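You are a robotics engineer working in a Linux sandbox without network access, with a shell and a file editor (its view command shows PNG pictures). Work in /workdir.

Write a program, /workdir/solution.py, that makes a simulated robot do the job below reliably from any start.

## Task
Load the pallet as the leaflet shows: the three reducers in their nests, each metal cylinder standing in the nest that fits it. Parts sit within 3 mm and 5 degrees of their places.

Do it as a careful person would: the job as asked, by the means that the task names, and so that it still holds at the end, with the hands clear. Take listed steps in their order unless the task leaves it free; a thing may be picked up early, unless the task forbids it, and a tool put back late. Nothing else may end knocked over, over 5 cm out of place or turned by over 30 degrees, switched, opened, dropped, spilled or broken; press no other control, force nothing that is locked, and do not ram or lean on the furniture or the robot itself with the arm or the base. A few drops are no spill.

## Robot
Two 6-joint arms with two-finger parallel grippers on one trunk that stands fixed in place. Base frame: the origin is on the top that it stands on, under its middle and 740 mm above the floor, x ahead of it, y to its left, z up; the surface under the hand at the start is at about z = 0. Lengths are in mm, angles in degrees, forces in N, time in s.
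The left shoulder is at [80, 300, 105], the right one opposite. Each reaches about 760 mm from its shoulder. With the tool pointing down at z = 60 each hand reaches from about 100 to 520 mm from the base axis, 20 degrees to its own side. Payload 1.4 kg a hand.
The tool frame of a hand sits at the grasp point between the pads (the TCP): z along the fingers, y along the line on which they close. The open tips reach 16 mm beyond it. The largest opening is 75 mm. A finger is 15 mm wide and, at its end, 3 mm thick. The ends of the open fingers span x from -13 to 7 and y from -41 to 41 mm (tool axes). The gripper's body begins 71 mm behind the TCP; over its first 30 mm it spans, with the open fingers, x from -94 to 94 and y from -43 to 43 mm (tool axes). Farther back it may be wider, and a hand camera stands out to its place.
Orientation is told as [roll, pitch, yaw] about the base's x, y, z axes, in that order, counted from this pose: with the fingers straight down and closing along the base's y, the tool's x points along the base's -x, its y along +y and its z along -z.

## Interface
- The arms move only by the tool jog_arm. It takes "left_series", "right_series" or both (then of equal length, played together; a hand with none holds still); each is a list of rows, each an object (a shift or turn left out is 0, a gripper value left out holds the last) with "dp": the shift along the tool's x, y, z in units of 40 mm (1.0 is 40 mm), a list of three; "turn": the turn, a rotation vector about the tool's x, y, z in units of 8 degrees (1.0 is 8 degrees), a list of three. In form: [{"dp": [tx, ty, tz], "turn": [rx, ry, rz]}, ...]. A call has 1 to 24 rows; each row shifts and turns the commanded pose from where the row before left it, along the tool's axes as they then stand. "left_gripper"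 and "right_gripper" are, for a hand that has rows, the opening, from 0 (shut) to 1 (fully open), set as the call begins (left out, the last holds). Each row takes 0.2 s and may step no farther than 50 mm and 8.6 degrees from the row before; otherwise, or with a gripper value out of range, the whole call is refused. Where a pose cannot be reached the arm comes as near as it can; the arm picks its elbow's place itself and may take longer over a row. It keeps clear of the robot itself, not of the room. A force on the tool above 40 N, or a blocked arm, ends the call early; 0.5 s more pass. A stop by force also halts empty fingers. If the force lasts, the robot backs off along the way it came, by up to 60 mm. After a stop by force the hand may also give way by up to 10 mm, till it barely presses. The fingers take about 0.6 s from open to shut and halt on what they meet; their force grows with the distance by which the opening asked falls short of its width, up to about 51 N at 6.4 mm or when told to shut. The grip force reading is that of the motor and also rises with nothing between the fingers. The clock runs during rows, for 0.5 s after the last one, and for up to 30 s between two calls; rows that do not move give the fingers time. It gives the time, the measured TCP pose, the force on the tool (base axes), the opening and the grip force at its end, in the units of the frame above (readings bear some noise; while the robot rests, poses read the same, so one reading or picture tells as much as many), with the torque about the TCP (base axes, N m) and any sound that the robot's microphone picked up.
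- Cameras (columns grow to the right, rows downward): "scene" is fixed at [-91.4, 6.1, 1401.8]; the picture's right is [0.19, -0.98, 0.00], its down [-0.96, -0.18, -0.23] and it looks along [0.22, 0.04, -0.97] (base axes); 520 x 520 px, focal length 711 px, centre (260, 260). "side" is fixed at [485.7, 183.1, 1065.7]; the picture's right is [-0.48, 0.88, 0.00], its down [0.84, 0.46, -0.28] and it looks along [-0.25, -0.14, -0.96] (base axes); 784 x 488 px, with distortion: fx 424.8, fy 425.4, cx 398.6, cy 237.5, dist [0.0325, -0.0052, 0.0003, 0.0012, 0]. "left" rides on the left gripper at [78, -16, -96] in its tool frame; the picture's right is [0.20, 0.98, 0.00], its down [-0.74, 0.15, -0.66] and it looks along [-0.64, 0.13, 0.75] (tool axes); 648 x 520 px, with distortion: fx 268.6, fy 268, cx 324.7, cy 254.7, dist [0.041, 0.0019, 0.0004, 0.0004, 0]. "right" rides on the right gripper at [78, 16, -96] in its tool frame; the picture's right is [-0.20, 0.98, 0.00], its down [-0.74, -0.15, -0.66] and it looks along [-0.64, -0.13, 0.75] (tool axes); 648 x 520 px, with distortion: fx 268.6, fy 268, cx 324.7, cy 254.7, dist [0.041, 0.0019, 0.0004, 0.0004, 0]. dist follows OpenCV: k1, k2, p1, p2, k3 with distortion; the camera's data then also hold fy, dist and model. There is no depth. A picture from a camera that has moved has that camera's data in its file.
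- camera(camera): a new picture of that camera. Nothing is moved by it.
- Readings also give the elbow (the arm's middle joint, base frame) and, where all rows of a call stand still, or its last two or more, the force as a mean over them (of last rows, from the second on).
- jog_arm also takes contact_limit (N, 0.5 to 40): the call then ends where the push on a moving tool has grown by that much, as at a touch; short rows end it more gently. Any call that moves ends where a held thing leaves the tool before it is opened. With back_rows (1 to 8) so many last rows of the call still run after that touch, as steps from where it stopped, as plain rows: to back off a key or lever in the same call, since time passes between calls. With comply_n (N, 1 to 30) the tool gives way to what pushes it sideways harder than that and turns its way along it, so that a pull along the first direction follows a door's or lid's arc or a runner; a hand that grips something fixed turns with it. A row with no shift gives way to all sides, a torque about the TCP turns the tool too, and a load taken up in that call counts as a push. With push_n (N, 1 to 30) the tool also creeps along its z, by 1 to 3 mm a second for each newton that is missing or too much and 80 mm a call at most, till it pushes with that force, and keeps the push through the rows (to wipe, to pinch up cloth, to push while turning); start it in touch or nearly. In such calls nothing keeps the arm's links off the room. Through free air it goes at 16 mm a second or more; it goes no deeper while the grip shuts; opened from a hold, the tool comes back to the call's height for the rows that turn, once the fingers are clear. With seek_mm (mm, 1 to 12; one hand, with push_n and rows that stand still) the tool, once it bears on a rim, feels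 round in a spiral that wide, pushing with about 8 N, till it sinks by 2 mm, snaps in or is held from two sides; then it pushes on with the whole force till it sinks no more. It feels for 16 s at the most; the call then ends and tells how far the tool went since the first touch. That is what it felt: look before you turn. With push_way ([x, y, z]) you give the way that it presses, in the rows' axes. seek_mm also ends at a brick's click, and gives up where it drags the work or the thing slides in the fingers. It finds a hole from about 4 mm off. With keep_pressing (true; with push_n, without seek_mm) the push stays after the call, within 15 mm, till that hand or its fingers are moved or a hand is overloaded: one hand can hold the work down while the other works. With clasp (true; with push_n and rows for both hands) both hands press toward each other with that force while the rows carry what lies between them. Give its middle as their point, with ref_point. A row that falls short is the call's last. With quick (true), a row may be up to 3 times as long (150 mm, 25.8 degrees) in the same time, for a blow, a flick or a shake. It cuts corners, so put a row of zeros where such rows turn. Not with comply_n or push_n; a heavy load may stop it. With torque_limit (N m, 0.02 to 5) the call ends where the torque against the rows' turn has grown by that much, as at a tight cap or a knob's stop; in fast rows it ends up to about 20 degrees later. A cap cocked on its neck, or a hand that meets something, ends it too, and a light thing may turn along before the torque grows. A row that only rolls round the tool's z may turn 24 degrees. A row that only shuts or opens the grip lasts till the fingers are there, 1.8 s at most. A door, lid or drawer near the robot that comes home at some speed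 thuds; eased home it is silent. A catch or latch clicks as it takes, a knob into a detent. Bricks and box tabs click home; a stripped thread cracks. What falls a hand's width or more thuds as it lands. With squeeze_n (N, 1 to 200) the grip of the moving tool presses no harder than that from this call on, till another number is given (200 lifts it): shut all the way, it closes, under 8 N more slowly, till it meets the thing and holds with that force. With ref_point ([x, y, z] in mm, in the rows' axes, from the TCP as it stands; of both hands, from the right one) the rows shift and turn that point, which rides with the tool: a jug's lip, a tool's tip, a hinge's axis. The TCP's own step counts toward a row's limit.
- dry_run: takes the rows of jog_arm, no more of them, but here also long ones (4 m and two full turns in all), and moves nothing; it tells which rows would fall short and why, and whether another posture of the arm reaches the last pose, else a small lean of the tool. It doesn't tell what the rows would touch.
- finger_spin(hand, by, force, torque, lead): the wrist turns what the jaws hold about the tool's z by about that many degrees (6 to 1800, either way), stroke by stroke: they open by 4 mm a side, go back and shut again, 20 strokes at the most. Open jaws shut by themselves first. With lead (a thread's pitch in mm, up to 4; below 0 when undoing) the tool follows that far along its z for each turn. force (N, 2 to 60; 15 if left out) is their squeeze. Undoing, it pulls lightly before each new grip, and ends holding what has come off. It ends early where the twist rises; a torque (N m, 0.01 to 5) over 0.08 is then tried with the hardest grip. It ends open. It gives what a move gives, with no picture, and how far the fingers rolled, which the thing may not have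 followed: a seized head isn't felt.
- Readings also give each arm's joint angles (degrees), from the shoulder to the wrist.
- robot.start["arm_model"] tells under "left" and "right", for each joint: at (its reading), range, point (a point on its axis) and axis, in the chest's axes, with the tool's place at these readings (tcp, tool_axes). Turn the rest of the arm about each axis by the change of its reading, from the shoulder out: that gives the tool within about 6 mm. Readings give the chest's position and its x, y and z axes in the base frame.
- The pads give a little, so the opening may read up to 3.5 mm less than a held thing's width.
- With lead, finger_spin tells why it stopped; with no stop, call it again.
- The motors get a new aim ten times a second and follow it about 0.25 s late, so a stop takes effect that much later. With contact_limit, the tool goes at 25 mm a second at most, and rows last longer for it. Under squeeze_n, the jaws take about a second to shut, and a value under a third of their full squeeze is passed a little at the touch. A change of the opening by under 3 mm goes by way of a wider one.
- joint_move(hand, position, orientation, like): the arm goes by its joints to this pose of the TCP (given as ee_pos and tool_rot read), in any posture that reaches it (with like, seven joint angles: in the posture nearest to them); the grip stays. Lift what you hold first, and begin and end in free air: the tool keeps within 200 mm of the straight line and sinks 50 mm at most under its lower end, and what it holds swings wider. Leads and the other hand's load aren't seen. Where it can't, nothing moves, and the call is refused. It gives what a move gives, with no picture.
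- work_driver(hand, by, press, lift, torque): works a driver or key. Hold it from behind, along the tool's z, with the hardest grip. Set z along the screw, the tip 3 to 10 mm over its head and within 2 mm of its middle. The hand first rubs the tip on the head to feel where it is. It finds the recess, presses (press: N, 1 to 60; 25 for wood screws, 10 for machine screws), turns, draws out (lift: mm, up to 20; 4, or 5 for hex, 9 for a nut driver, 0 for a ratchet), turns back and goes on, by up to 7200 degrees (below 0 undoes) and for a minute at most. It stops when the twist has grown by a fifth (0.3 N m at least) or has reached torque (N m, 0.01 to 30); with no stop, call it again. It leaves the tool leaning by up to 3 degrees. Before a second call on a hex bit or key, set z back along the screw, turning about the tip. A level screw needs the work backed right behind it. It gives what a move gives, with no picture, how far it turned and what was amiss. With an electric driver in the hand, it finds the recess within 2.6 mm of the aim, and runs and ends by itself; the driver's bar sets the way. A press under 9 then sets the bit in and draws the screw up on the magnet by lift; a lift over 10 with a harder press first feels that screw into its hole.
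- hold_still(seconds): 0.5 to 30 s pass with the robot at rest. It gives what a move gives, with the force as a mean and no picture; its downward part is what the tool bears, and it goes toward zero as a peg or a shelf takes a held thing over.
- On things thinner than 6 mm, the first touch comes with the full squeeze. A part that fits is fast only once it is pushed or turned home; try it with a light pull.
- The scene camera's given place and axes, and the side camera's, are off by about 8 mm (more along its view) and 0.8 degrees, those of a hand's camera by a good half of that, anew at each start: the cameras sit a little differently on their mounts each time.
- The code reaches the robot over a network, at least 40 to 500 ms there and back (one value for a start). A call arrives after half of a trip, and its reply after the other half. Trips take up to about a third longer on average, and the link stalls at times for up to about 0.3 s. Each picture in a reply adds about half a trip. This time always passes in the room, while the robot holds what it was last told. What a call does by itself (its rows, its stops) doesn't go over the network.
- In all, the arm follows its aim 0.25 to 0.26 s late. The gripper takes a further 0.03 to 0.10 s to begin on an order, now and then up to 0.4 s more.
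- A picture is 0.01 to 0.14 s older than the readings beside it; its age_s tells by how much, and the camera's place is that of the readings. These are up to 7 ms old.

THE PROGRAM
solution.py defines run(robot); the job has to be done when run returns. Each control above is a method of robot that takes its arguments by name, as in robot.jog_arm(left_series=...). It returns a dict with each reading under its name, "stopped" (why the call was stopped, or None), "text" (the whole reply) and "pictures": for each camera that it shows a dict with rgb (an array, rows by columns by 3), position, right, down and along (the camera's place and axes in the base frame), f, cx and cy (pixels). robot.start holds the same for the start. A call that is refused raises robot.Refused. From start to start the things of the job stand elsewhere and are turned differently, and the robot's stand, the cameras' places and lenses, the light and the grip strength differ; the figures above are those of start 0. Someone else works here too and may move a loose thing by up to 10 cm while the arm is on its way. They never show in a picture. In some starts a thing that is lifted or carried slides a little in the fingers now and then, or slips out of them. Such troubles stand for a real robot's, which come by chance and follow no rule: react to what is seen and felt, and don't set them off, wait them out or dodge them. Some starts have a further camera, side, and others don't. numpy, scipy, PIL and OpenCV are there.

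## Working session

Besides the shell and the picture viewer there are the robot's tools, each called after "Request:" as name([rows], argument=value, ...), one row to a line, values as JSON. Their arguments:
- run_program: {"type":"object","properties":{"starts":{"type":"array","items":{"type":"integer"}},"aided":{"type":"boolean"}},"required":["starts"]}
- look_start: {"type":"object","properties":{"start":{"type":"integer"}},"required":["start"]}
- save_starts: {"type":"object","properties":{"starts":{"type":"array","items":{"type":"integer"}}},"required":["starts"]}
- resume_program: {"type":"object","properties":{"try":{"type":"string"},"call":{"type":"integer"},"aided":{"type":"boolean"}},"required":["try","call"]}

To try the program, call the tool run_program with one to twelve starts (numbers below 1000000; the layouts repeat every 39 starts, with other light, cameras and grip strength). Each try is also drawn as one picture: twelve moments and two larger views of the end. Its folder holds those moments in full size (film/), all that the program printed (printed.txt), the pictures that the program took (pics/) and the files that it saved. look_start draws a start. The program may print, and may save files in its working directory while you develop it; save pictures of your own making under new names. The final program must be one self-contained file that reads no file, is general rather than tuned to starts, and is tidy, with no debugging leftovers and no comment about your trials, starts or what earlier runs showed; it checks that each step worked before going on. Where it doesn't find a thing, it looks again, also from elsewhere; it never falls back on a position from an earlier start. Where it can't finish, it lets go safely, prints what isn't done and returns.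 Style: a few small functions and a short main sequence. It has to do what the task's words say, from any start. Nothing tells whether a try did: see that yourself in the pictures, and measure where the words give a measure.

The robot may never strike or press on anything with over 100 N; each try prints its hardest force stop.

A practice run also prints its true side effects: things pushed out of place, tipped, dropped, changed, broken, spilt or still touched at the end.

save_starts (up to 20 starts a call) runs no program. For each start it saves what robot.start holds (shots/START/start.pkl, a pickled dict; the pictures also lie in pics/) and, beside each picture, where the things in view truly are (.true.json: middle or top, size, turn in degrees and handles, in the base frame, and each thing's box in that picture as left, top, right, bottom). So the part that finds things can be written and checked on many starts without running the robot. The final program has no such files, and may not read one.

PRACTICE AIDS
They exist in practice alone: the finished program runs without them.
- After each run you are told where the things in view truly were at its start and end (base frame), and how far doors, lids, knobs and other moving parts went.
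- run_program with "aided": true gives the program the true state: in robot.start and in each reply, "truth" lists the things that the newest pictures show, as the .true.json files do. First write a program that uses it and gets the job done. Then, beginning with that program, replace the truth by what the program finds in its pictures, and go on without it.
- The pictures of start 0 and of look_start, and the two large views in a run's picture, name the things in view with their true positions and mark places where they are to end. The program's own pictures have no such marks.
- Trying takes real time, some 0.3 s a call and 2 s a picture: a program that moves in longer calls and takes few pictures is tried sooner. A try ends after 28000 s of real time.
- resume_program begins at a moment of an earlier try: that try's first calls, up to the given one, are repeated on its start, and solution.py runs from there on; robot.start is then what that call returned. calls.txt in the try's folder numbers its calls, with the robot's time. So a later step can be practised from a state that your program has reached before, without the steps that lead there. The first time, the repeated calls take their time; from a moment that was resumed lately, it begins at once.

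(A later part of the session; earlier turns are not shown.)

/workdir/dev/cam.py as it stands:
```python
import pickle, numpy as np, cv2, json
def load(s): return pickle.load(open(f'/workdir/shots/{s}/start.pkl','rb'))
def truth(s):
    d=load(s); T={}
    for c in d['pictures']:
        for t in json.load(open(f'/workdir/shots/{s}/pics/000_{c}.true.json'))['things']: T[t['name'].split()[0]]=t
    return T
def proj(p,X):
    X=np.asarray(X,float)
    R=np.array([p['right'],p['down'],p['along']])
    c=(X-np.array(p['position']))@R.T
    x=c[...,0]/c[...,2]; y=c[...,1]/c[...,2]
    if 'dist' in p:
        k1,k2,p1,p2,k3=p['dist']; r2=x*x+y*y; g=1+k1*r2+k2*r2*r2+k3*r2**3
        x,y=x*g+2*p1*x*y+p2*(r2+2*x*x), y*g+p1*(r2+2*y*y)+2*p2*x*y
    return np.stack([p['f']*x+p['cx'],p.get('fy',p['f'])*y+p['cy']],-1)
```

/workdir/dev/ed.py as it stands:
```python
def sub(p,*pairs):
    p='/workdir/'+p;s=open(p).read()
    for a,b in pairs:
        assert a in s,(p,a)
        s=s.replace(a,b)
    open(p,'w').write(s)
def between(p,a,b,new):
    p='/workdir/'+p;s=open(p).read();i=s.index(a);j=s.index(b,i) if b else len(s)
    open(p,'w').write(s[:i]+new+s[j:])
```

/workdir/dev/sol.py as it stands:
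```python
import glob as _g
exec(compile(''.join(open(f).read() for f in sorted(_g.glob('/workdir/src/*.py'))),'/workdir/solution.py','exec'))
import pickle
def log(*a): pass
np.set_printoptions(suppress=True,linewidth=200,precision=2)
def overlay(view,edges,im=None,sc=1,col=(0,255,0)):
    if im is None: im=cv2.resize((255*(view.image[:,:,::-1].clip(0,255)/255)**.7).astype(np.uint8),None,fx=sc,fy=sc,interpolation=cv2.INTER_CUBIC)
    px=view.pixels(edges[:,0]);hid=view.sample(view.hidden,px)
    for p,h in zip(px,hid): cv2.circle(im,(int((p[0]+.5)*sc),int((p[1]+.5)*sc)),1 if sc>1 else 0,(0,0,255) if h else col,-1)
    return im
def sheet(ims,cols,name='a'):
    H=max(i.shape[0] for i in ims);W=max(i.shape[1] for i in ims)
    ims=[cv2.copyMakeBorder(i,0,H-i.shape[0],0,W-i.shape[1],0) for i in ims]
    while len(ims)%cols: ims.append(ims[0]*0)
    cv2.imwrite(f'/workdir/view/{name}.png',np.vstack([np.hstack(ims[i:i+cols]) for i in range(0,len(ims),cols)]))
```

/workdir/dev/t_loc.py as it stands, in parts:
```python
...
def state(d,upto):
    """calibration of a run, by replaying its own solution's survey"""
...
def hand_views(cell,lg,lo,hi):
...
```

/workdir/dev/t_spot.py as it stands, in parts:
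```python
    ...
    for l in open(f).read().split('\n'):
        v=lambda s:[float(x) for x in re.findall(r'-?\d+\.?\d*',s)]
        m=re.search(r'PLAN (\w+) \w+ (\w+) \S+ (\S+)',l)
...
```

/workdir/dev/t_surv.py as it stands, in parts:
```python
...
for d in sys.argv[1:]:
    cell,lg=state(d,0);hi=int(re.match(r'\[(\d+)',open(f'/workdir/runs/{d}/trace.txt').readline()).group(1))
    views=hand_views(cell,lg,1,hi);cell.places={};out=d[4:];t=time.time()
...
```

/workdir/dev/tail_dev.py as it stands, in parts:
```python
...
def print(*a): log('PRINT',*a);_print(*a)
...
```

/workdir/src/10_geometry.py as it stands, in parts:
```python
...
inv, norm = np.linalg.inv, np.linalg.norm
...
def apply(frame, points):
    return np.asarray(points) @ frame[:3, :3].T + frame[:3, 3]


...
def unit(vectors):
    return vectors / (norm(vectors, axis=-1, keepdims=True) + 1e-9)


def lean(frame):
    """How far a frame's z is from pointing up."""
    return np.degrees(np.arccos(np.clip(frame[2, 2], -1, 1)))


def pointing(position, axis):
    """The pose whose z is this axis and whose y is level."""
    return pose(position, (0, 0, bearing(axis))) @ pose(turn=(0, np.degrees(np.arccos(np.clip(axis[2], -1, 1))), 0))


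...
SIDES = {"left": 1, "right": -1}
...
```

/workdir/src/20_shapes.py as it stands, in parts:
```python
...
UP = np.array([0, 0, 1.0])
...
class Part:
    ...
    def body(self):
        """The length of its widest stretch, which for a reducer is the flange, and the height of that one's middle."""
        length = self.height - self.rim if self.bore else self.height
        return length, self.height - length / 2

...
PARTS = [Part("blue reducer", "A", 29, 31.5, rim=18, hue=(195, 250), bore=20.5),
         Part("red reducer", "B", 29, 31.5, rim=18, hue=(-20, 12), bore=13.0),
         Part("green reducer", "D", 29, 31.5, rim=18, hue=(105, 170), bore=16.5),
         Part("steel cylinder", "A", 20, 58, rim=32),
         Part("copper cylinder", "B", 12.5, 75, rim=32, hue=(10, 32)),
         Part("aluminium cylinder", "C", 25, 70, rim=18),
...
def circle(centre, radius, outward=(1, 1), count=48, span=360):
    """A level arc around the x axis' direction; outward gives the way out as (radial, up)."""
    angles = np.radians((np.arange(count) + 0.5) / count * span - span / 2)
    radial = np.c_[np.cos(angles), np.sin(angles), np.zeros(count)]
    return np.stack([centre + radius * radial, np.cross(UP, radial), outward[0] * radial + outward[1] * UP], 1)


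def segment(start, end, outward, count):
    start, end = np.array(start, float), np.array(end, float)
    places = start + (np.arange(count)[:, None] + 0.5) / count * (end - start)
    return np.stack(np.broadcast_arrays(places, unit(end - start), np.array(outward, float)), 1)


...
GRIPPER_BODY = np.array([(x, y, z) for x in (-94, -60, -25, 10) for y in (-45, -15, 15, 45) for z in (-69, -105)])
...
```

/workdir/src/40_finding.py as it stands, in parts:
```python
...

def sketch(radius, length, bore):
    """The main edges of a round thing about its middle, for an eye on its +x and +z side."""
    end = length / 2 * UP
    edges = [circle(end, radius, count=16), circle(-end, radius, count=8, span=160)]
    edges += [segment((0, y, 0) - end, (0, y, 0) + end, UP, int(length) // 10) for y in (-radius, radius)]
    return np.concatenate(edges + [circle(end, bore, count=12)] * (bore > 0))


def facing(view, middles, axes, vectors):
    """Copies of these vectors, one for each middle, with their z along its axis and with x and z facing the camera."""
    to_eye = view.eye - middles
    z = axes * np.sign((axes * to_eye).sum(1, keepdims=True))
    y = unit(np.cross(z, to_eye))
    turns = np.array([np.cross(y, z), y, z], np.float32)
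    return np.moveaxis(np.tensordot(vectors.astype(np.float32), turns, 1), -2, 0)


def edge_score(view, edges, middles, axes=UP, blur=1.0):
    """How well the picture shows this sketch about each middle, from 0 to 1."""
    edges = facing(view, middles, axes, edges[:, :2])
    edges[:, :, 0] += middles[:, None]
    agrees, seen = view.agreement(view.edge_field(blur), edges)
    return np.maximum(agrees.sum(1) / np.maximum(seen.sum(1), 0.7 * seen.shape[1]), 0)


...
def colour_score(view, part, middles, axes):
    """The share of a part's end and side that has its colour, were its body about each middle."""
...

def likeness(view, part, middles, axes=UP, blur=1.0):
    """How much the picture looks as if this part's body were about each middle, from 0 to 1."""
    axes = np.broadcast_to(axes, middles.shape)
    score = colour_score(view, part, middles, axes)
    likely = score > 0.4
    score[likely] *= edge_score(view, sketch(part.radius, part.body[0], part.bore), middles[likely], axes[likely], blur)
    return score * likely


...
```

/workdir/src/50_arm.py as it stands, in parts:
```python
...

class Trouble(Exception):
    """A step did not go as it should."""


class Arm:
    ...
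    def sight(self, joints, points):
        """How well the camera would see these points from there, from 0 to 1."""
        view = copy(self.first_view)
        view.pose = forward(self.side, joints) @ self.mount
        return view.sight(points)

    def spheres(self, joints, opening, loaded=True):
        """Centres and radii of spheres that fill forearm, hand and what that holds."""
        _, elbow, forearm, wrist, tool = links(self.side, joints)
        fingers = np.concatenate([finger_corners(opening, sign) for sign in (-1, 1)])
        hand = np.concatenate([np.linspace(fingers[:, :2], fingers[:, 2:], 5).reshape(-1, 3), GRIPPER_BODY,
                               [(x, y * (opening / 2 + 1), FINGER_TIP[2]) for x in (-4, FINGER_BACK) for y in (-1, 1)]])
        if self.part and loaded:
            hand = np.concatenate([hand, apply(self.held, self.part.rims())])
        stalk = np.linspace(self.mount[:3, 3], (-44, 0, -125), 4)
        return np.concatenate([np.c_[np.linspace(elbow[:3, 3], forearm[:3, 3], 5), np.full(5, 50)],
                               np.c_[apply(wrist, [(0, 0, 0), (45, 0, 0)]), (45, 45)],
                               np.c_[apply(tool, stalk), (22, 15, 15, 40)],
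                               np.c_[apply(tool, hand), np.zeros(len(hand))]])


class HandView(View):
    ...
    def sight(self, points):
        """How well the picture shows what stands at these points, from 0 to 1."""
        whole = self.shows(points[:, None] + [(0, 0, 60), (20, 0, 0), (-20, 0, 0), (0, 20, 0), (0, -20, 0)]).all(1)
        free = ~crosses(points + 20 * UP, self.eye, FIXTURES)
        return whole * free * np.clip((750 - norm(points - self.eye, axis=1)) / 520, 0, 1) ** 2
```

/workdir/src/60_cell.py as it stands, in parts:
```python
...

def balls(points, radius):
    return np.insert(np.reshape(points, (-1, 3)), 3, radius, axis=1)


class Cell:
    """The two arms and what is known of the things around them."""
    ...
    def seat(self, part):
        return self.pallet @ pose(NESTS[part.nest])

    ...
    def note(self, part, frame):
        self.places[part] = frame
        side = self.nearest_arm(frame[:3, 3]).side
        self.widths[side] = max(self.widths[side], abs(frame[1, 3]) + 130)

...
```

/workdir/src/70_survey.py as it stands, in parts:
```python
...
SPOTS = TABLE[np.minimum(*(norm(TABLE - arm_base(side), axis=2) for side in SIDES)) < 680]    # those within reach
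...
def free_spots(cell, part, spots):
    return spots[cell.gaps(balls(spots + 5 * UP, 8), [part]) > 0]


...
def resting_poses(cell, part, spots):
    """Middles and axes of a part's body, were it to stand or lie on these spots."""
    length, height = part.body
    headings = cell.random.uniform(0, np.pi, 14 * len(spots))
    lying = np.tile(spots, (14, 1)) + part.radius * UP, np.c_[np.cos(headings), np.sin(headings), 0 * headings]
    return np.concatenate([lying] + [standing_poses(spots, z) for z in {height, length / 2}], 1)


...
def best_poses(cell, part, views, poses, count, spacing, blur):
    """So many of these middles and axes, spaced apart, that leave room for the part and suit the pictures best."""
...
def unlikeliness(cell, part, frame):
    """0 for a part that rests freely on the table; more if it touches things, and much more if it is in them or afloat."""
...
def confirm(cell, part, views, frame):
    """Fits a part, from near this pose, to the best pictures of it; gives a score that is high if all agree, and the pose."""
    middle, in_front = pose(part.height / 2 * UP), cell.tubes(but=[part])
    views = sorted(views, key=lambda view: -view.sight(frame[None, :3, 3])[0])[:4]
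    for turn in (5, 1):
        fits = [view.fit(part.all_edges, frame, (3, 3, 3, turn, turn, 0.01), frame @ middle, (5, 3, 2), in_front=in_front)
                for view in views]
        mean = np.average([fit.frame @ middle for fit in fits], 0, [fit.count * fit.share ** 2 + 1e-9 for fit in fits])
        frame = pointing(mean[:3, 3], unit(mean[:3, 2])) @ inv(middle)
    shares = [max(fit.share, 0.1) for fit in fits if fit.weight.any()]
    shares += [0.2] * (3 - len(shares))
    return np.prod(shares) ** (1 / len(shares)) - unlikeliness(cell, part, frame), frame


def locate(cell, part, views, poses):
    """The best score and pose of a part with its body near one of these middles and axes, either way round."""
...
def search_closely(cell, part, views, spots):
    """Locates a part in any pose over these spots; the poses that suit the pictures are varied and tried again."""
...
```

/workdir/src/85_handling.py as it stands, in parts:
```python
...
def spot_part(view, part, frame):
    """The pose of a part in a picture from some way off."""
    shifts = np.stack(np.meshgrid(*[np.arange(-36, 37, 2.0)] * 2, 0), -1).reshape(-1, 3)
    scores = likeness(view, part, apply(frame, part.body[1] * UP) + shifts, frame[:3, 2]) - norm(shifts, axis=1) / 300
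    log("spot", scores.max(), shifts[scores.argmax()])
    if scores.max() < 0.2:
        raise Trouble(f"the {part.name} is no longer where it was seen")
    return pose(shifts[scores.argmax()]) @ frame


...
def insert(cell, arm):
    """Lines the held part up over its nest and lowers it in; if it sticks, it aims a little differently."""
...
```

View /workdir/view/a.png

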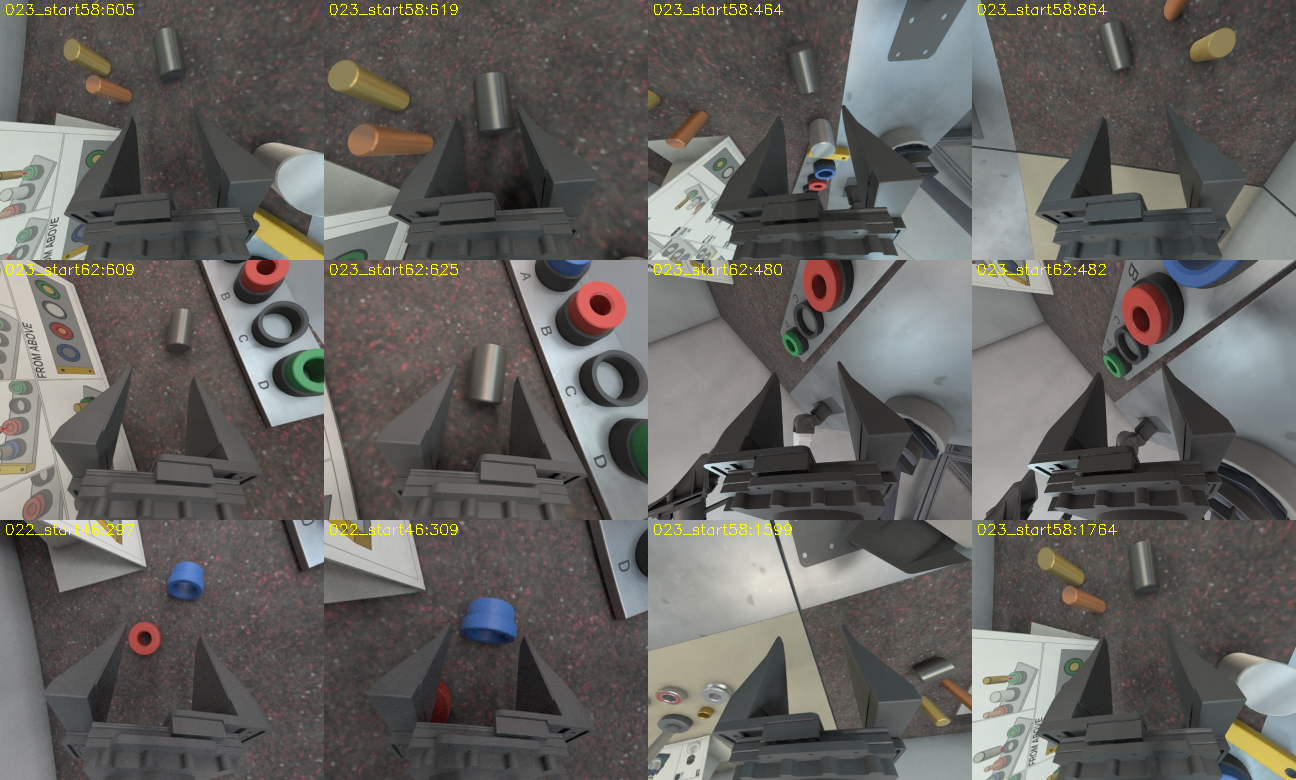

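```bash
cd /workdir/dev; cat t_cases.py; cat t_plan.py; grep -E "PLAN|PRINT|locate" ../runs/023_start62/trace.txt | awk -F'[][]' '$2>=200 && $2<860' | cut -c1-100
```

```text
# locate episodes with their true poses
from t_loc import *
def true_frame(cell,lg,upto,part):
    """true pose in the arms' frame, from the last truth up to this call"""
    nm=part.name.split()[0];x=pal=None
    for n,k,r in lg[:upto]:
        t=r.get('truth') or [];t=t['things'] if isinstance(t,dict) else t
        for y in t:
            if y['name'].startswith(nm):x=y
            if y['name'].startswith('loading'):pal=y
    X=cell.pallet@inv(flat_pose(*pal['centre'][:2],pal['yaw']))
    return apply(X,x['centre']),x
CASES=[('017_start13','steel',49,56),('017_start10','steel',49,59),('017_start16','steel',47,55),('016_start4','steel',48,56),
('016_start10','blue',90,101),('017_start10','steel',372,381),('017_start10','brass',574,583),('017_start14','copper',192,201),('017_start14','copper',235,244),
('017_start14','alum',325,334),('017_start15','red',92,101),('017_start15','red',122,131),('017_start15','red',141,150),('017_start15','red',160,169),('017_start17','red',88,96),('017_start6','blue',62,70),('017_start6','red',118,126),
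('017_start13','steel',153,162),('017_start13','steel',186,194),('017_start13','steel',263,272),('017_start13','steel',289,298),('015_start10','green',150,212),('015_start7','copper',245,312)]
def case(i):
    d,nm,lo,hi=CASES[i];cell,lg=state(d,lo);part=[p for p in PARTS if p.name.startswith(nm)][0]
    if lo>60 :
        for p in PARTS[:PARTS.index(part)]: cell.note(p,cell.seat(p));cell.seated.append(p)
    cell.places.pop(part);views=hand_views(cell,lg,lo,hi)
    c,x=true_frame(cell,lg,hi,part)
    views=views[-4:] if i<21 else sorted(views,key=lambda v:-v.sight(c[None]*(1,1,0))[0])[:4]
    return cell,part,views,c,x
if __name__=='__main__':
    from t_set import crop
    ims=[]
    for i in map(int,sys.argv[1:]):
        cell,part,views,c,x=case(i);print(i,CASES[i],len(views),c,x['tilt'],[round(v.sight(c[None]*(1,1,0))[0],2) for v in views])
        ims+=[crop(v,overlay(v,np.zeros((0,3,3)),sc=2),c,110) for v in views]
    sheet(ims,8)
from sol import *
from cam import load,truth
import sys,time
class R:
    def dry_run(s,**k): return {'text':''}
def world(s):
    r=R();r.start=load(s);cell=Cell(r);tr=truth(s)
    for a in cell.arms:a.readings=PARKED
    t=tr['loading'];cell.pallet=flat_pose(*t['centre'][:2],t['yaw']);t=tr['leaflet'];cell.leaflet=flat_pose(*t['centre'][:2],t['yaw']+90)@pose((-96.5,0,0))
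    for p in PARTS:cell.note(p,pose([*tr[p.name.split()[0]]['centre'][:2],0.]))
    return cell
def chain(cell,p,n=5):
    out=''
    for k in range(n):
        try:st,spot=plan(cell,p)
        except Trouble as e:return out+' FAIL'
        a=st.arm;e=best_stance(cell,a,p,cell.seat(p) if spot is None else spot,st.grip)
        tilt=np.degrees(np.arctan2(st.grip[0,2],-st.grip[2,2]))
        out+=f' {a.side[0]}{tilt:.0f}:{st.cost:.0f}/{e.cost:.0f}'+('' if spot is None else 'SLU'[round(lean(spot)/90)])
        if spot is None:return out
        cell.note(p,lying(p,apply(e.frame,p.body[1]*UP),e.frame[:3,2],.22) if 45<lean(e.frame)<135 else e.frame)
    return out+' LOOP'
if __name__=='__main__':
  for s in range(int(sys.argv[1]),39,2):
    cell=world(s);t0=time.time();out=f'{s:2d}'
    for p in PARTS:
        out+=' |'+chain(cell,p)
        cell.note(p,cell.seat(p));cell.seated.append(p)
    print(out,f'{time.time()-t0:.0f}s',flush=True)
[201] PRINT Looking again: the steel cylinder slipped out of the fingers.
[221] locate steel cylinder 0.70 [ 409.2 -209.1   -0.8] [-0.0  0.0  1.0]
[222] PLAN steel cylinder right 2.09 18.00 None
[236] PRINT Looking again: the steel cylinder slipped out of the fingers.
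[258] locate steel cylinder 0.75 [ 404.9 -210.0   -1.0] [-0.0  0.0  1.0]
[260] PLAN steel cylinder right 2.02 18.00 None
[275] PRINT Looking again: the steel cylinder slipped out of the fingers.
[306] locate steel cylinder 0.41 [262.8   9.9  45.3] [-0.7 -0.3  0.7]
[352] locate steel cylinder 0.39 [ 259.5 -241.4   17.5] [-1.0  0.0  0.0]
[364] locate steel cylinder 0.28 [ 208.0 -236.0   29.7] [ 1.0 -0.1 -0.2]
[364] locate steel cylinder 0.38 [ 259.6 -241.4   17.1] [-1.0  0.0  0.0]
[377] locate steel cylinder 0.28 [ 209.0 -239.8   21.5] [ 1.0 -0.0 -0.2]
[377] locate steel cylinder 0.27 [204.8 318.3  20.2] [ 1.0 -0.0 -0.0]
[392] locate steel cylinder 0.31 [264.9 338.3  11.0] [-1.0  0.0  0.2]
[473] PLAN steel cylinder right 9.35 18.00 None
[482] PRINT Looking again: the steel cylinder is no longer where it was seen.
[508] locate steel cylinder 0.26 [241.9  20.2  66.9] [ 0.6 -0.2 -0.8]
[553] locate steel cylinder 0.44 [ 253.0 -575.1   23.9] [-1.0 -0.0 -0.0]
[565] locate steel cylinder 0.42 [ 254.7 -578.5   20.5] [-1.0  0.0  0.1]
[565] locate steel cylinder 0.40 [389.8 -56.8  23.0] [ 0.5  0.9 -0.0]
[577] locate steel cylinder 0.47 [393.4 -56.6  16.9] [0.5 0.9 0.1]
[602] PLAN steel cylinder left 11.48 39.00 None
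[641] PRINT Looking again: the fingers did not get around the steel cylinder.
[666] locate steel cylinder 0.22 [272.7  13.5  32.0] [-0.3 -0.6  0.8]
[715] locate steel cylinder 0.49 [392.3 -60.3  19.7] [0.5 0.9 0.0]
[727] locate steel cylinder 0.53 [391.5 -55.5  18.7] [0.5 0.9 0.0]
[766] PLAN steel cylinder left 13.98 -132.00 [ 420.0 -170.0    0.0    0.0]
[837] locate steel cylinder 0.73 [ 415.6 -179.0   -1.1] [-0.0  0.0  1.0]
[840] PLAN steel cylinder right 2.93 11.00 None
```

```bash
cd /workdir/dev && cat t_loc.py | head -50; cat t_set.py | head -20; cat sol.py
```

```text
# t_loc.py run part from to: locate() on the hand pictures of these calls, compared with the truth
from replay import *
import sys,time,os
def state(d,upto):
    """calibration of a run, by replaying its own solution's survey"""
    f=f'/tmp/state_{d}.pkl'
    if not os.path.exists(f):
        src=open(sorted(glob.glob(f'/workdir/runs/{d}*'))[-1]+'/solution.py').read().split('\nimport pickle\n')[0]
        G={'log':lambda*a:None,'__name__':'__main__'};exec(src,G);c=G['Cell'](Player(d));G['survey'](c)
        pl={p.name:(v if v.ndim==2 else pose(v)) for p,v in getattr(c,'places',getattr(c,'feet',None)).items()}
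        pickle.dump((c.pallet,c.leaflet,[(a.offsets,a.mount) for a in c.arms],pl),open(f,'wb'))
    st,lg=load_log(d);r=R();r.start=st;cell=Cell(r)
    cell.pallet,cell.leaflet,C,pl=pickle.load(open(f,'rb'))
    for a,c in zip(cell.arms,C):a.offsets,a.mount=c
    for p in PARTS: cell.note(p,pl[p.name])
    return cell,lg
def hand_views(cell,lg,lo,hi):
    A={a.side:a for a in cell.arms};views=[]
    for i,(n,k,rep) in enumerate(lg,1):
        if 'left_ee_pos' in rep:
            for a in cell.arms:a.read(rep)
        if lo<=i<=hi and n=='camera' and k['camera'] in A:
            a=A[k['camera']];p=with_rgb(rep)['pictures'][a.side]
            a.readings=inverse(a.side,camera_pose(p)@inv(a.given_mount));views.append(HandView(p,a))
    return views
def show(views,part,frame,h=110):
    from t_set import crop
    return [crop(v,overlay(v,placed(frame,part.outline(apply(inv(frame),v.eye))),sc=2),apply(frame,[0,0,part.height/2]),h) for v in views]
if __name__=='__main__':
    ims=[]
    for d,nm,lo,hi,near in (('015_start7','copper',245,312,(359,-409,0)),('015_start10','green',150,212,(210,-73,0))):
        cell,lg=state(d,lo);part=[p for p in PARTS if p.name.startswith(nm)][0]
        for p in PARTS[:PARTS.index(part)]: cell.note(p,cell.seat(p));cell.seated.append(p)
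        cell.places.pop(part);views=hand_views(cell,lg,lo,hi)
        near=np.array(near,float);arm=cell.nearest_arm(near)
        best=sorted([v for v in views if v.arm is arm],key=lambda v:-v.sight(near[None])[0])[:4]
        spots=TABLE.reshape(-1,3);t=time.time()
        s,f=locate(cell,part,best,spots[norm(spots-near,axis=1)<130]);print(d,[round(v.sight(near[None])[0],2) for v in best],s,apply(f,[0,0,part.height/2]),f[:3,2],lean(f),time.time()-t)
        ims+=show(best,part,f)
        t=time.time();spots=spots[cdist(spots, [arm_base(side) for side in SIDES]).min(1) < 650]
        s,f=locate(cell,part,views[:10],spots);print('  all',s,apply(f,[0,0,part.height/2]),f[:3,2],time.time()-t)
    sheet(ims,4)
from replay import *
import sys
BY={p.name:p for p in PARTS}
def unpack(d):
    if isinstance(d,str): return BY.get(d,d)
    if isinstance(d,list): return [unpack(x) for x in d]
    if not isinstance(d,dict): return d
    v=View.__new__(View);v.__dict__.update(d);v.image=v.image.astype(np.float32);return v
def items(d):
    for name,i,a in pickle.load(open(f'/tmp/set_{d}.pkl','rb')): yield name,i,unpack(a)
def crop(v,im,p,h=160,sc=2):
    x,y=(sc*v.pixels(p)).astype(int);x=np.clip(x,h,im.shape[1]-h);y=np.clip(y,h,im.shape[0]-h);return im[y-h:y+h,x-h:x+h]
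import glob as _g
exec(compile(''.join(open(f).read() for f in sorted(_g.glob('/workdir/src/*.py'))),'/workdir/solution.py','exec'))
import pickle
def log(*a): pass
np.set_printoptions(suppress=True,linewidth=200,precision=2)
def overlay(view,edges,im=None,sc=1,col=(0,255,0)):
    if im is None: im=cv2.resize((255*(view.image[:,:,::-1].clip(0,255)/255)**.7).astype(np.uint8),None,fx=sc,fy=sc,interpolation=cv2.INTER_CUBIC)
    px=view.pixels(edges[:,0]);hid=view.sample(view.hidden,px)
    for p,h in zip(px,hid): cv2.circle(im,(int((p[0]+.5)*sc),int((p[1]+.5)*sc)),1 if sc>1 else 0,(0,0,255) if h else col,-1)
    return im
def sheet(ims,cols,name='a'):
    H=max(i.shape[0] for i in ims);W=max(i.shape[1] for i in ims)
    ims=[cv2.copyMakeBorder(i,0,H-i.shape[0],0,W-i.shape[1],0) for i in ims]
    while len(ims)%cols: ims.append(ims[0]*0)
    cv2.imwrite(f'/workdir/view/{name}.png',np.vstack([np.hstack(ims[i:i+cols]) for i in range(0,len(ims),cols)]))
```

```bash
cd /workdir/dev && cat > t_stripe.py <<'EOF'
# every logged locate of a cylinder: its score and how stripy the picture is there
from t_loc import *
import re
def stripes(views,part,frame):
    mid=apply(frame,part.height/2*UP)[None];ax=frame[None,:3,2]
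    E=np.concatenate([segment(p-.35*part.height*UP,p+.35*part.height*UP,UP,6) for p in circle(0*UP,part.radius,count=6,span=130)[:,0]])
    views=sorted(views,key=lambda v:-v.sight(frame[None,:3,3])[0])[:4]
    return [edge_score(v,E,mid,ax)[0] for v in views]
for d in sys.argv[1:]:
    cell,lg=state(d,0);cams=[i for i,(n,k,r) in enumerate(lg,1) if n=='camera' and k['camera'] in SIDES]
    prev=0;last=None
    for l in open(f'/workdir/runs/{d}/trace.txt'):
        m=re.match(r'\[(\d+)\] locate (\w+) cylinder (.*)',l)
        if not m: continue
        c=int(m.group(1));part=[p for p in PARTS if p.name.startswith(m.group(2))][0];v=[float(x) for x in re.findall(r'-?\d+\.?\d*',m.group(3))]
        if c==last and c>100: continue
        last=c;cs=[i for i in cams if i<=c];n=4 if 100<c and cs[-1]-cs[-8]>30 else 14 if c>100 else 30
        f=pointing(v[1:4],unit(np.array(v[4:7])));s=stripes(hand_views(cell,lg,cs[-n:][0],c),part,f)
        print(d[4:],c,part.name[:3],'%.2f'%v[0],np.round(v[1:4]).astype(int),'lean %.0f'%lean(f),'stripes %.2f'%np.mean(s),np.round(s,1))
EOF
(OMP_NUM_THREADS=1 python3 t_stripe.py 023_start58 > /tmp/a1 2>&1 &  OMP_NUM_THREADS=1 python3 t_stripe.py 023_start62 > /tmp/a2 2>&1; wait); cat /tmp/a1 /tmp/a2 | cut -c6-100
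```

```text
58 73 bra 0.88 [ 483 -178    1] lean 0 stripes 0.62 [0.6 0.6 0.7 0.7]
58 73 cop 0.82 [ 424 -129   -1] lean 0 stripes 0.59 [0.5 0.5 0.6 0.7]
58 73 alu 0.85 [188 -70   2] lean 0 stripes 0.49 [0.5 0.5 0.4 0.6]
58 73 ste 0.72 [ 202 -161    1] lean 0 stripes 0.34 [0.4 0.1 0.5 0.4]
58 299 ste 0.22 [ 194 -262   20] lean 90 stripes 0.02 [0.  0.1 0.  0. ]
58 347 ste 0.25 [ 219 -237   18] lean 90 stripes 0.35 [0.6 0.7 0.  0. ]
58 360 ste 0.44 [ 212 -241   20] lean 90 stripes 0.65 [0.7 0.6 0.6 0.7]
58 504 ste 0.43 [ 365 -216   29] lean 90 stripes 0.63 [0.5 0.6 0.7 0.7]
58 552 ste 0.40 [648 164  -4] lean 0 stripes 0.07 [0.  0.  0.3 0. ]
58 566 ste 0.17 [639 190  15] lean 84 stripes 0.04 [0.1 0.  0.1 0. ]
58 580 ste 0.21 [661 127  14] lean 79 stripes 0.18 [0.2 0.1 0.1 0.4]
58 666 ste 0.46 [ 367 -216   29] lean 96 stripes 0.55 [0.5 0.6 0.5 0.5]
58 889 ste 0.36 [ 363 -217   26] lean 96 stripes 0.60 [0.6 0.7 0.5 0.6]
58 935 ste 0.41 [ 358 -220   21] lean 90 stripes 0.75 [0.7 0.7 0.8 0.8]
58 947 ste 0.52 [ 357 -217   20] lean 90 stripes 0.69 [0.7 0.7 0.7 0.7]
58 1180 ste 0.36 [ 357 -215   21] lean 90 stripes 0.72 [0.8 0.7 0.7 0.7]
58 1227 ste 0.25 [ 55 345  20] lean 90 stripes 0.08 [0.  0.  0.1 0.2]
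58 1242 ste 0.17 [ 52 347  20] lean 101 stripes 0.02 [0.1 0.  0.  0. ]
58 1257 ste 0.38 [ 355 -214   21] lean 90 stripes 0.70 [0.7 0.7 0.7 0.7]
58 1272 ste 0.36 [ 74 344  14] lean 90 stripes 0.03 [0.  0.  0.  0.1]
58 1316 ste 0.46 [  78 -216   22] lean 90 stripes 0.04 [0.  0.1 0.  0. ]
58 1328 ste 0.39 [  76 -221   10] lean 84 stripes 0.14 [0.1 0.2 0.2 0.1]
58 1357 ste 0.28 [  75 -222    7] lean 84 stripes 0.12 [0.2 0.1 0.1 0.1]
58 1404 ste 0.47 [ 132 -438   18] lean 84 stripes 0.11 [0.1 0.2 0.1 0. ]
58 1416 ste 0.36 [  80 -385   27] lean 107 stripes 0.03 [0.1 0.  0.  0. ]
58 1428 ste 0.33 [ 193 -442   15] lean 79 stripes 0.13 [0.1 0.1 0.1 0.1]
58 1440 ste 0.29 [  74 -392   16] lean 84 stripes 0.14 [0.1 0.3 0.1 0. ]
58 1486 ste 0.50 [  81 -216   17] lean 84 stripes 0.01 [0.1 0.  0.  0. ]
58 1499 ste 0.13 [  82 -227   21] lean 107 stripes 0.00 [0. 0. 0. 0.]
58 1512 ste 0.33 [  73 -390   10] lean 79 stripes 0.15 [0.1 0.2 0.  0.3]
58 1627 ste -0.05 [ 146 -366   34] lean 108 stripes 0.03 [0. 0. 0. 0.]
58 1673 ste 0.42 [ 355 -215   22] lean 90 stripes 0.67 [0.3 0.8 0.8 0.8]
58 1685 ste 0.33 [ 357 -216   23] lean 90 stripes 0.62 [0.7 0.7 0.8 0.3]
58 1698 ste 0.44 [ 357 -213   20] lean 90 stripes 0.71 [0.7 0.8 0.7 0.7]
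58 1803 ste 0.65 [301 -46   1] lean 0 stripes 0.41 [0.3 0.4 0.4 0.5]
58 1970 alu 0.86 [190 -85   2] lean 0 stripes 0.31 [0.3 0.1 0.3 0.5]
62 69 bra 0.87 [ 289 -279    0] lean 0 stripes 0.65 [0.7 0.6 0.6 0.7]
62 69 cop 0.86 [ 484 -292   -1] lean 0 stripes 0.78 [0.7 0.7 0.8 0.8]
62 69 alu 0.88 [ 400 -366    0] lean 0 stripes 0.54 [0.5 0.5 0.6 0.5]
62 69 ste 0.76 [ 401 -213    0] lean 0 stripes 0.51 [0.4 0.5 0.5 0.6]
62 221 ste 0.70 [ 409 -209   -1] lean 0 stripes 0.21 [0.1 0.4 0.1 0.2]
62 258 ste 0.75 [ 405 -210   -1] lean 0 stripes 0.42 [0.4 0.4 0.4 0.4]
62 306 ste 0.41 [263  10  45] lean 47 stripes 0.25 [0.3 0.4 0.1 0.2]
62 352 ste 0.39 [ 260 -241   18] lean 90 stripes 0.17 [0.3 0.2 0.2 0. ]
62 364 ste 0.28 [ 208 -236   30] lean 101 stripes 0.18 [0.2 0.2 0.2 0.1]
62 377 ste 0.28 [ 209 -240   22] lean 101 stripes 0.21 [0.2 0.2 0.2 0.2]
62 392 ste 0.31 [265 338  11] lean 79 stripes 0.01 [0. 0. 0. 0.]
62 508 ste 0.26 [242  20  67] lean 142 stripes 0.10 [0.  0.  0.1 0.4]
62 553 ste 0.44 [ 253 -575   24] lean 90 stripes 0.14 [0.2 0.2 0.2 0. ]
62 565 ste 0.42 [ 255 -578   20] lean 84 stripes 0.20 [0.1 0.2 0.3 0.3]
62 577 ste 0.47 [393 -57  17] lean 84 stripes 0.65 [0.7 0.7 0.6 0.6]
62 666 ste 0.22 [273  14  32] lean 40 stripes 0.21 [0.  0.  0.6 0.3]
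62 715 ste 0.49 [392 -60  20] lean 90 stripes 0.56 [0.6 0.7 0.9 0. ]
62 727 ste 0.53 [392 -56  19] lean 90 stripes 0.71 [0.7 0.8 0.6 0.7]
62 837 ste 0.73 [ 416 -179   -1] lean 0 stripes 0.38 [0.4 0.4 0.1 0.5]
```

```bash
cd /workdir && cat > /tmp/e.py <<'EOF'
import sys;sys.path.insert(0,'dev')
from ed import *
sub('src/40_finding.py',
 ('''def facing(view, middles''','''def sheen(part):
    """Lines along a metal cylinder's side, about its middle and for an eye on its +x side: so its shine runs."""
    end, points = 0.35 * part.height * UP, circle(0 * UP, part.radius, count=5, span=130)[:, 0]
    return np.concatenate([segment(point - end, point + end, UP, 3) for point in points])


def facing(view, middles'''))
sub('src/70_survey.py',
 ('''    return np.prod(shares) ** (1 / len(shares)) - unlikeliness(cell, part, frame), frame
''','''    score = np.prod(shares) ** (1 / len(shares)) - unlikeliness(cell, part, frame)
    if not part.bore:
        shine = np.mean([edge_score(view, sheen(part), mean[None, :3, 3], frame[:3, 2]) for view in views])
        score += (min(shine, 0.6) - 0.35) / 2
    return score, frame
'''))
EOF
python3 /tmp/e.py; cd dev; cat > t_steel.py <<'EOF'
import t_loc,sol,sys
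from t_loc import *
G=sol.__dict__
if sys.argv[2]=='1':
    old=G['sketch']
    def likeness2(view, part, middles, axes=UP, blur=1.0):
        axes = np.broadcast_to(axes, middles.shape)
        score = colour_score(view, part, middles, axes)
        likely = score > 0.4
        E=np.concatenate([sketch(part.radius, part.body[0], part.bore),sheen(part)])
        score[likely] *= edge_score(view, E, middles[likely], axes[likely], blur)
        return score * likely
    G['likeness']=likeness2
EP={'023_start58':[(347,14,(214,-211)),(552,14,(347,-189)),(935,14,(347,-189)),(1227,14,(347,-189)),(1316,14,(347,-189)),(1404,14,(347,-189)),(1486,14,(347,-189)),(1673,14,(347,-189)),(299,4,(214,-211)),(504,4,(347,-189)),(666,4,(347,-189)),(889,4,(347,-189)),(1180,4,(347,-189))],
'023_start62':[(352,14,(405,-32)),(553,14,(405,-32)),(715,14,(405,-32)),(577,4,(405,-32)),(666,4,(405,-32)),(727,4,(405,-32))]}
part=PARTS[3]
for d in sys.argv[1].split(','):
  cell,lg=state(d,0);cams=[i for i,(n,k,r) in enumerate(lg,1) if n=='camera' and k['camera'] in SIDES]
  for p in PARTS[:3]: cell.note(p,cell.seat(p));cell.seated.append(p)
  cell.places.pop(part)
  for c,n,true in EP[d]:
    cs=[i for i in cams if i<=c];views=hand_views(cell,lg,cs[-n],c);t=time.time();true=np.r_[true,20]
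    if n>4:
        P=best_poses(cell,part,views,resting_poses(cell,part,free_spots(cell,part,SPOTS)),16,45,2);rank=np.flatnonzero(norm(P[0]-true,axis=1)<25)
        s,f=locate(cell,part,views,P)
    else:
        rank='';s,f=search_closely(cell,part,views,SPOTS[norm((SPOTS-true)[:,:2],axis=1)<110])
    m=apply(f,29*UP);print(d[9:],c,n,'rank',rank,'score %.2f'%s,'off %.0f'%norm(m-true),'z %.0f lean %.0f'%(m[2],lean(f)),'%.0fs'%(time.time()-t),flush=True)
EOF
(OMP_NUM_THREADS=1 timeout 560 python3 t_steel.py 023_start58,023_start62 0 > /tmp/a1 2>&1 &  OMP_NUM_THREADS=1 timeout 560 python3 t_steel.py 023_start58,023_start62 1 > /tmp/a2 2>&1; wait); paste /tmp/a1 /tmp/a2 | cut -c1-150
```

```text
58 347 14 rank [2] score 0.38 off 5 z 20 lean 91 26s	58 347 14 rank [0] score 0.38 off 5 z 20 lean 91 30s
58 552 14 rank [6] score 0.52 off 5 z 20 lean 91 26s	58 552 14 rank [0] score 0.52 off 5 z 21 lean 92 30s
58 935 14 rank [] score 0.36 off 434 z 21 lean 89 25s	58 935 14 rank [0] score 0.41 off 8 z 20 lean 90 29s
58 1227 14 rank [] score 0.10 off 633 z 20 lean 89 26s	58 1227 14 rank [0] score 0.56 off 2 z 21 lean 91 29s
58 1316 14 rank [] score 0.21 off 299 z 22 lean 93 25s	58 1316 14 rank [0] score 0.58 off 3 z 22 lean 91 29s
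58 1404 14 rank [14] score 0.40 off 6 z 19 lean 96 26s	58 1404 14 rank [0] score 0.55 off 2 z 22 lean 91 30s
58 1486 14 rank [] score 0.10 off 746 z 21 lean 91 26s	58 1486 14 rank [0] score 0.54 off 5 z 21 lean 92 30s
58 1673 14 rank [5] score 0.47 off 4 z 23 lean 92 26s	58 1673 14 rank [0] score 0.57 off 3 z 22 lean 90 29s
58 299 4 rank  score 0.11 off 92 z 12 lean 92 4s	58 299 4 rank  score 0.48 off 2 z 20 lean 94 5s
58 504 4 rank  score 0.55 off 18 z 20 lean 93 4s	58 504 4 rank  score 0.56 off 13 z 30 lean 98 5s
58 666 4 rank  score 0.52 off 18 z 20 lean 88 4s	58 666 4 rank  score 0.56 off 13 z 27 lean 95 6s
58 889 4 rank  score 0.42 off 19 z 20 lean 98 4s	58 889 4 rank  score 0.47 off 2 z 21 lean 90 5s
58 1180 4 rank  score 0.48 off 1 z 20 lean 91 4s	58 1180 4 rank  score 0.52 off 17 z 21 lean 93 5s
62 352 14 rank [] score 0.31 off 272 z 18 lean 89 27s	62 352 14 rank [0] score 0.37 off 2 z 21 lean 91 31s
62 553 14 rank [7] score 0.35 off 573 z 23 lean 91 26s	62 553 14 rank [0] score 0.38 off 554 z 16 lean 80 30s
62 715 14 rank [10] score 0.59 off 4 z 19 lean 89 26s	62 715 14 rank [0] score 0.59 off 4 z 19 lean 89 28s
62 577 4 rank  score -0.04 off 49 z 16 lean 102 6s	62 577 4 rank  score 0.59 off 5 z 18 lean 87 6s
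62 666 4 rank  score 0.61 off 3 z 19 lean 90 7s	62 666 4 rank  score 0.61 off 3 z 20 lean 89 7s
62 727 4 rank  score 0.66 off 2 z 19 lean 89 6s	62 727 4 rank  score 0.66 off 2 z 19 lean 90 7s
```

```bash
cd /workdir && cat > /tmp/e.py <<'EOF'
import sys;sys.path.insert(0,'dev')
from ed import *
between('src/40_finding.py','def sketch(radius','def facing(view','''def sheen(radius, length):
    """Lines along a metal cylinder's side, about its middle and for an eye on its +x side: so its shine runs."""
    end, points = 0.35 * length * UP, circle(0 * UP, radius, count=5, span=130)[:, 0]
    return np.concatenate([segment(point - end, point + end, UP, 3) for point in points])


def sketch(radius, length, bore):
    """The main edges of a round thing about its middle, for an eye on its +x and +z side."""
    end = length / 2 * UP
    edges = [circle(end, radius, count=16), circle(-end, radius, count=8, span=160)]
    edges += [segment((0, y, 0) - end, (0, y, 0) + end, UP, int(length) // 10) for y in (-radius, radius)]
    return np.concatenate(edges + [circle(end, bore, count=12) if bore else sheen(radius, length)])


''')
sub('src/70_survey.py',
 ("        shine = np.mean([edge_score(view, sheen(part), mean[None, :3, 3], frame[:3, 2]) for view in views])\n",
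  "        lines = sheen(part.radius, part.height)\n        shine = np.mean([edge_score(view, lines, mean[None, :3, 3], frame[:3, 2]) for view in views])\n"))
sub('src/85_handling.py',
 ("np.meshgrid(*[np.arange(-36, 37, 2.0)] * 2, 0)","np.meshgrid(*[np.arange(-18, 19, 2.0)] * 2, np.arange(-6, 7, 3))"))
sub('src/50_arm.py',
 ("np.linspace(fingers[:, :2], fingers[:, 2:], 5).reshape(-1, 3), GRIPPER_BODY,","np.linspace(fingers[:, :2], fingers[:, 2:], 5).reshape(-1, 3),"),
 ("                               np.c_[apply(tool, hand), np.zeros(len(hand))]])","                               balls(apply(tool, GRIPPER_BODY), 8), balls(apply(tool, hand), 0)])"),
 ("np.c_[np.linspace(elbow[:3, 3], forearm[:3, 3], 5), np.full(5, 50)],","balls(np.linspace(elbow[:3, 3], forearm[:3, 3], 5), 50),"),
 ("np.c_[apply(wrist, [(0, 0, 0), (45, 0, 0)]), (45, 45)],","balls(apply(wrist, [(0, 0, 0), (45, 0, 0)]), 45),"),
 ("np.c_[apply(tool, stalk), (22, 15, 15, 40)],","balls(apply(tool, stalk), (22, 15, 15, 40)),"),
 ('class Trouble(Exception):','def balls(points, radius):\n    return np.insert(np.reshape(points, (-1, 3)), 3, radius, axis=1)\n\n\nclass Trouble(Exception):'))
sub('src/60_cell.py',("def balls(points, radius):\n    return np.insert(np.reshape(points, (-1, 3)), 3, radius, axis=1)\n\n\n",""))
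EOF
python3 /tmp/e.py; grep -n "def facing" -B3 src/40_finding.py | head; cd dev; (OMP_NUM_THREADS=1 timeout 560 python3 t_plan.py 0 > /tmp/a1 2>&1 &  OMP_NUM_THREADS=1 timeout 560 python3 t_plan.py 1 > /tmp/a2 2>&1; wait); cat /tmp/a1 /tmp/a2 | wc -l; cat /tmp/a1 /tmp/a2 | grep -E "FAIL|LOOP|Error|[:/](1[0-9]|[2-9][0-9])" | cut -c1-170; cat t_lying.py t_flip.py | head -60
```

```text
18-    return np.concatenate(edges + [circle(end, bore, count=12) if bore else sheen(radius, length)])
19-
20-
21:def facing(view, middles, axes, vectors):
39
19 | l18:4/4 | l18:3/4 | l39:11/5 | r18:3/4 | r32:5/5 | l18:4/4 | r18:2/2S l18:2/4 45s
from t_plan import *
def case(s):
    cell=world(s);t0=time.time();rng=np.random.default_rng(s);k=rng.choice([1,3,4,4,4,5,6,6]);p=PARTS[k]
    for q in PARTS[:k]:cell.note(q,cell.seat(q));cell.seated.append(q)
    home=cell.places[p][:3,3] if s%3 else cell.seat(p)[:3,3]*(1,1,0)
    for _ in range(1000):
        mid=home+np.r_[rng.normal(size=2)*(30 if s%3 else 70),p.radius];h=rng.uniform(0,6.3);ax=np.array([np.cos(h),np.sin(h),0])
        f=pointing(mid,ax)@pose(-p.body[1]*UP)
        if cell.gaps(balls(apply(f,np.linspace(0,p.height,5)[:,None]*UP),p.radius),[p]).min()>-2:break
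    cell.note(p,f);a=cell.nearest_arm(mid);d=(mid-arm_base(a.side))[:2]
    return cell,p,(f'{s:2d} {p.name[:6]} r={norm(d):.0f} head={(np.degrees(h)-bearing(d))%180:.0f} gap={cell.gaps(balls(apply(f,np.linspace(0,p.height,5)[:,None]*UP),p.radius),[p]).min():.0f}')
if __name__=='__main__':
  for s in range(int(sys.argv[1]),39,int(sys.argv[2])):
    t0=time.time();cell,p,txt=case(s);print(txt,chain(cell,p),f'{time.time()-t0:.0f}s',flush=True)
from t_loc import *
cell,lg=state('018_start20',0)
for a in cell.arms: a.allows=lambda p:True
part=PARTS[0];arm=cell.arms[0]
def tab(frame,tilts):
    return ' '.join(f'{t}:{best_stance(cell,arm,part,frame,part.grip(t)).cost:.1f}' for t in tilts)
T=(116,124,128,132,136,142,148,156,164,172,180,-172,-164,-156,-148,-142,-136,-132,-128,-124,-116)
for xy in ((323,239),(300,480),(400,400),(230,520)):
    f=pose((*xy,32),(0,180,0));cell.note(part,f);print(xy,tab(f,T))
for pl in resting_places(cell,part,arm)[6:14]:
    print(pl[:3,3],pl[:3,2],tab(pl,(116,124,128,132,136,142,148,-148,-142,-136,-132,-128,-124,-116)))
```

```bash
cd /workdir/dev; (OMP_NUM_THREADS=1 timeout 570 python3 t_lying.py 0 2 > /tmp/a1 2>&1 &  OMP_NUM_THREADS=1 timeout 570 python3 t_lying.py 1 2 > /tmp/a2 2>&1; wait); cat /tmp/a1 /tmp/a2 | cut -c1-110; cat t_lying2.py
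```

```text
 0 brass  r=180 head=90 gap=5  l92:12/6L l-116:10/4S l18:2/3 84s
 2 brass  r=156 head=168 gap=61  r-116:9/4S l18:2/3 53s
 4 alumin r=207 head=163 gap=5  r116:13/10S r18:2/3 25s
 6 copper r=473 head=96 gap=32  l116:10/7S l18:2/3 28s
 8 alumin r=466 head=35 gap=16  l-52:12/9S l18:3/2 42s
10 brass  r=329 head=82 gap=68  l-116:10/4S r18:2/3 70s
12 copper r=422 head=22 gap=-1  r92:10/6L r-116:11/2S r18:2/2 71s
14 steel  r=412 head=93 gap=15  r60:40/6S l18:2/3 30s
16 copper r=308 head=114 gap=80  r-116:12/3S l18:2/2 63s
18 brass  r=119 head=72 gap=13  l-116:9/4S l18:2/5 58s
 1 copper r=389 head=175 gap=39  r-88:9/6L r-116:12/3S r18:1/2 71s
 3 brass  r=237 head=169 gap=91  l-116:11/3S l18:2/3 53s
 5 alumin r=258 head=94 gap=166  r-132:10/1S r18:2/3 62s
 7 brass  r=144 head=115 gap=69  r-116:10/5S l18:2/2 45s
 9 copper r=251 head=68 gap=3  r-116:11/2S r18:2/2 53s
11 steel  r=370 head=156 gap=13  r-76:9/6L r-116:9/5S l18:2/3 109s
13 brass  r=228 head=94 gap=72  r-116:13/4S l18:2/3 58s
15 brass  r=229 head=143 gap=12  r116:11/7L r-116:10/3S r18:2/6 94s
from t_plan import *
def case(s):
    cell=world(s);rng=np.random.default_rng(s+100);k=rng.choice([0,1,2]);p=PARTS[k]
    for q in PARTS[:k]:cell.note(q,cell.seat(q));cell.seated.append(q)
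    home=cell.places[p][:3,3] if s%3 else cell.seat(p)[:3,3]*(1,1,0)
    for _ in range(1000):
        mid=home+np.r_[rng.normal(size=2)*(40 if s%3 else 70),p.radius];h=rng.uniform(0,6.3);ax=np.array([np.cos(h),np.sin(h),0.22*(s%2)])
        if s%4==0 or len(sys.argv)>3: ax=-UP;mid[2]=7
        f=pointing(mid,unit(ax))@pose(-p.body[1]*UP)
        if cell.gaps(balls(apply(f,np.linspace(0,p.height,5)[:,None]*UP),p.radius),[p]).min()>-2:break
    cell.note(p,f);a=cell.nearest_arm(mid);d=(mid-arm_base(a.side))[:2]
    return cell,p,f'{s:2d} {p.name[:6]} lean={lean(f):.0f} r={norm(d):.0f} head={(np.degrees(h)-bearing(d))%360:.0f} gap={cell.gaps(balls(apply(f,np.linspace(0,p.height,5)[:,None]*UP),p.radius),[p]).min():.0f}'
if __name__=='__main__':
  for s in range(int(sys.argv[1]),39,int(sys.argv[2])):
    t0=time.time();cell,p,txt=case(s);print(txt,chain(cell,p),f'{time.time()-t0:.0f}s',flush=True)
```

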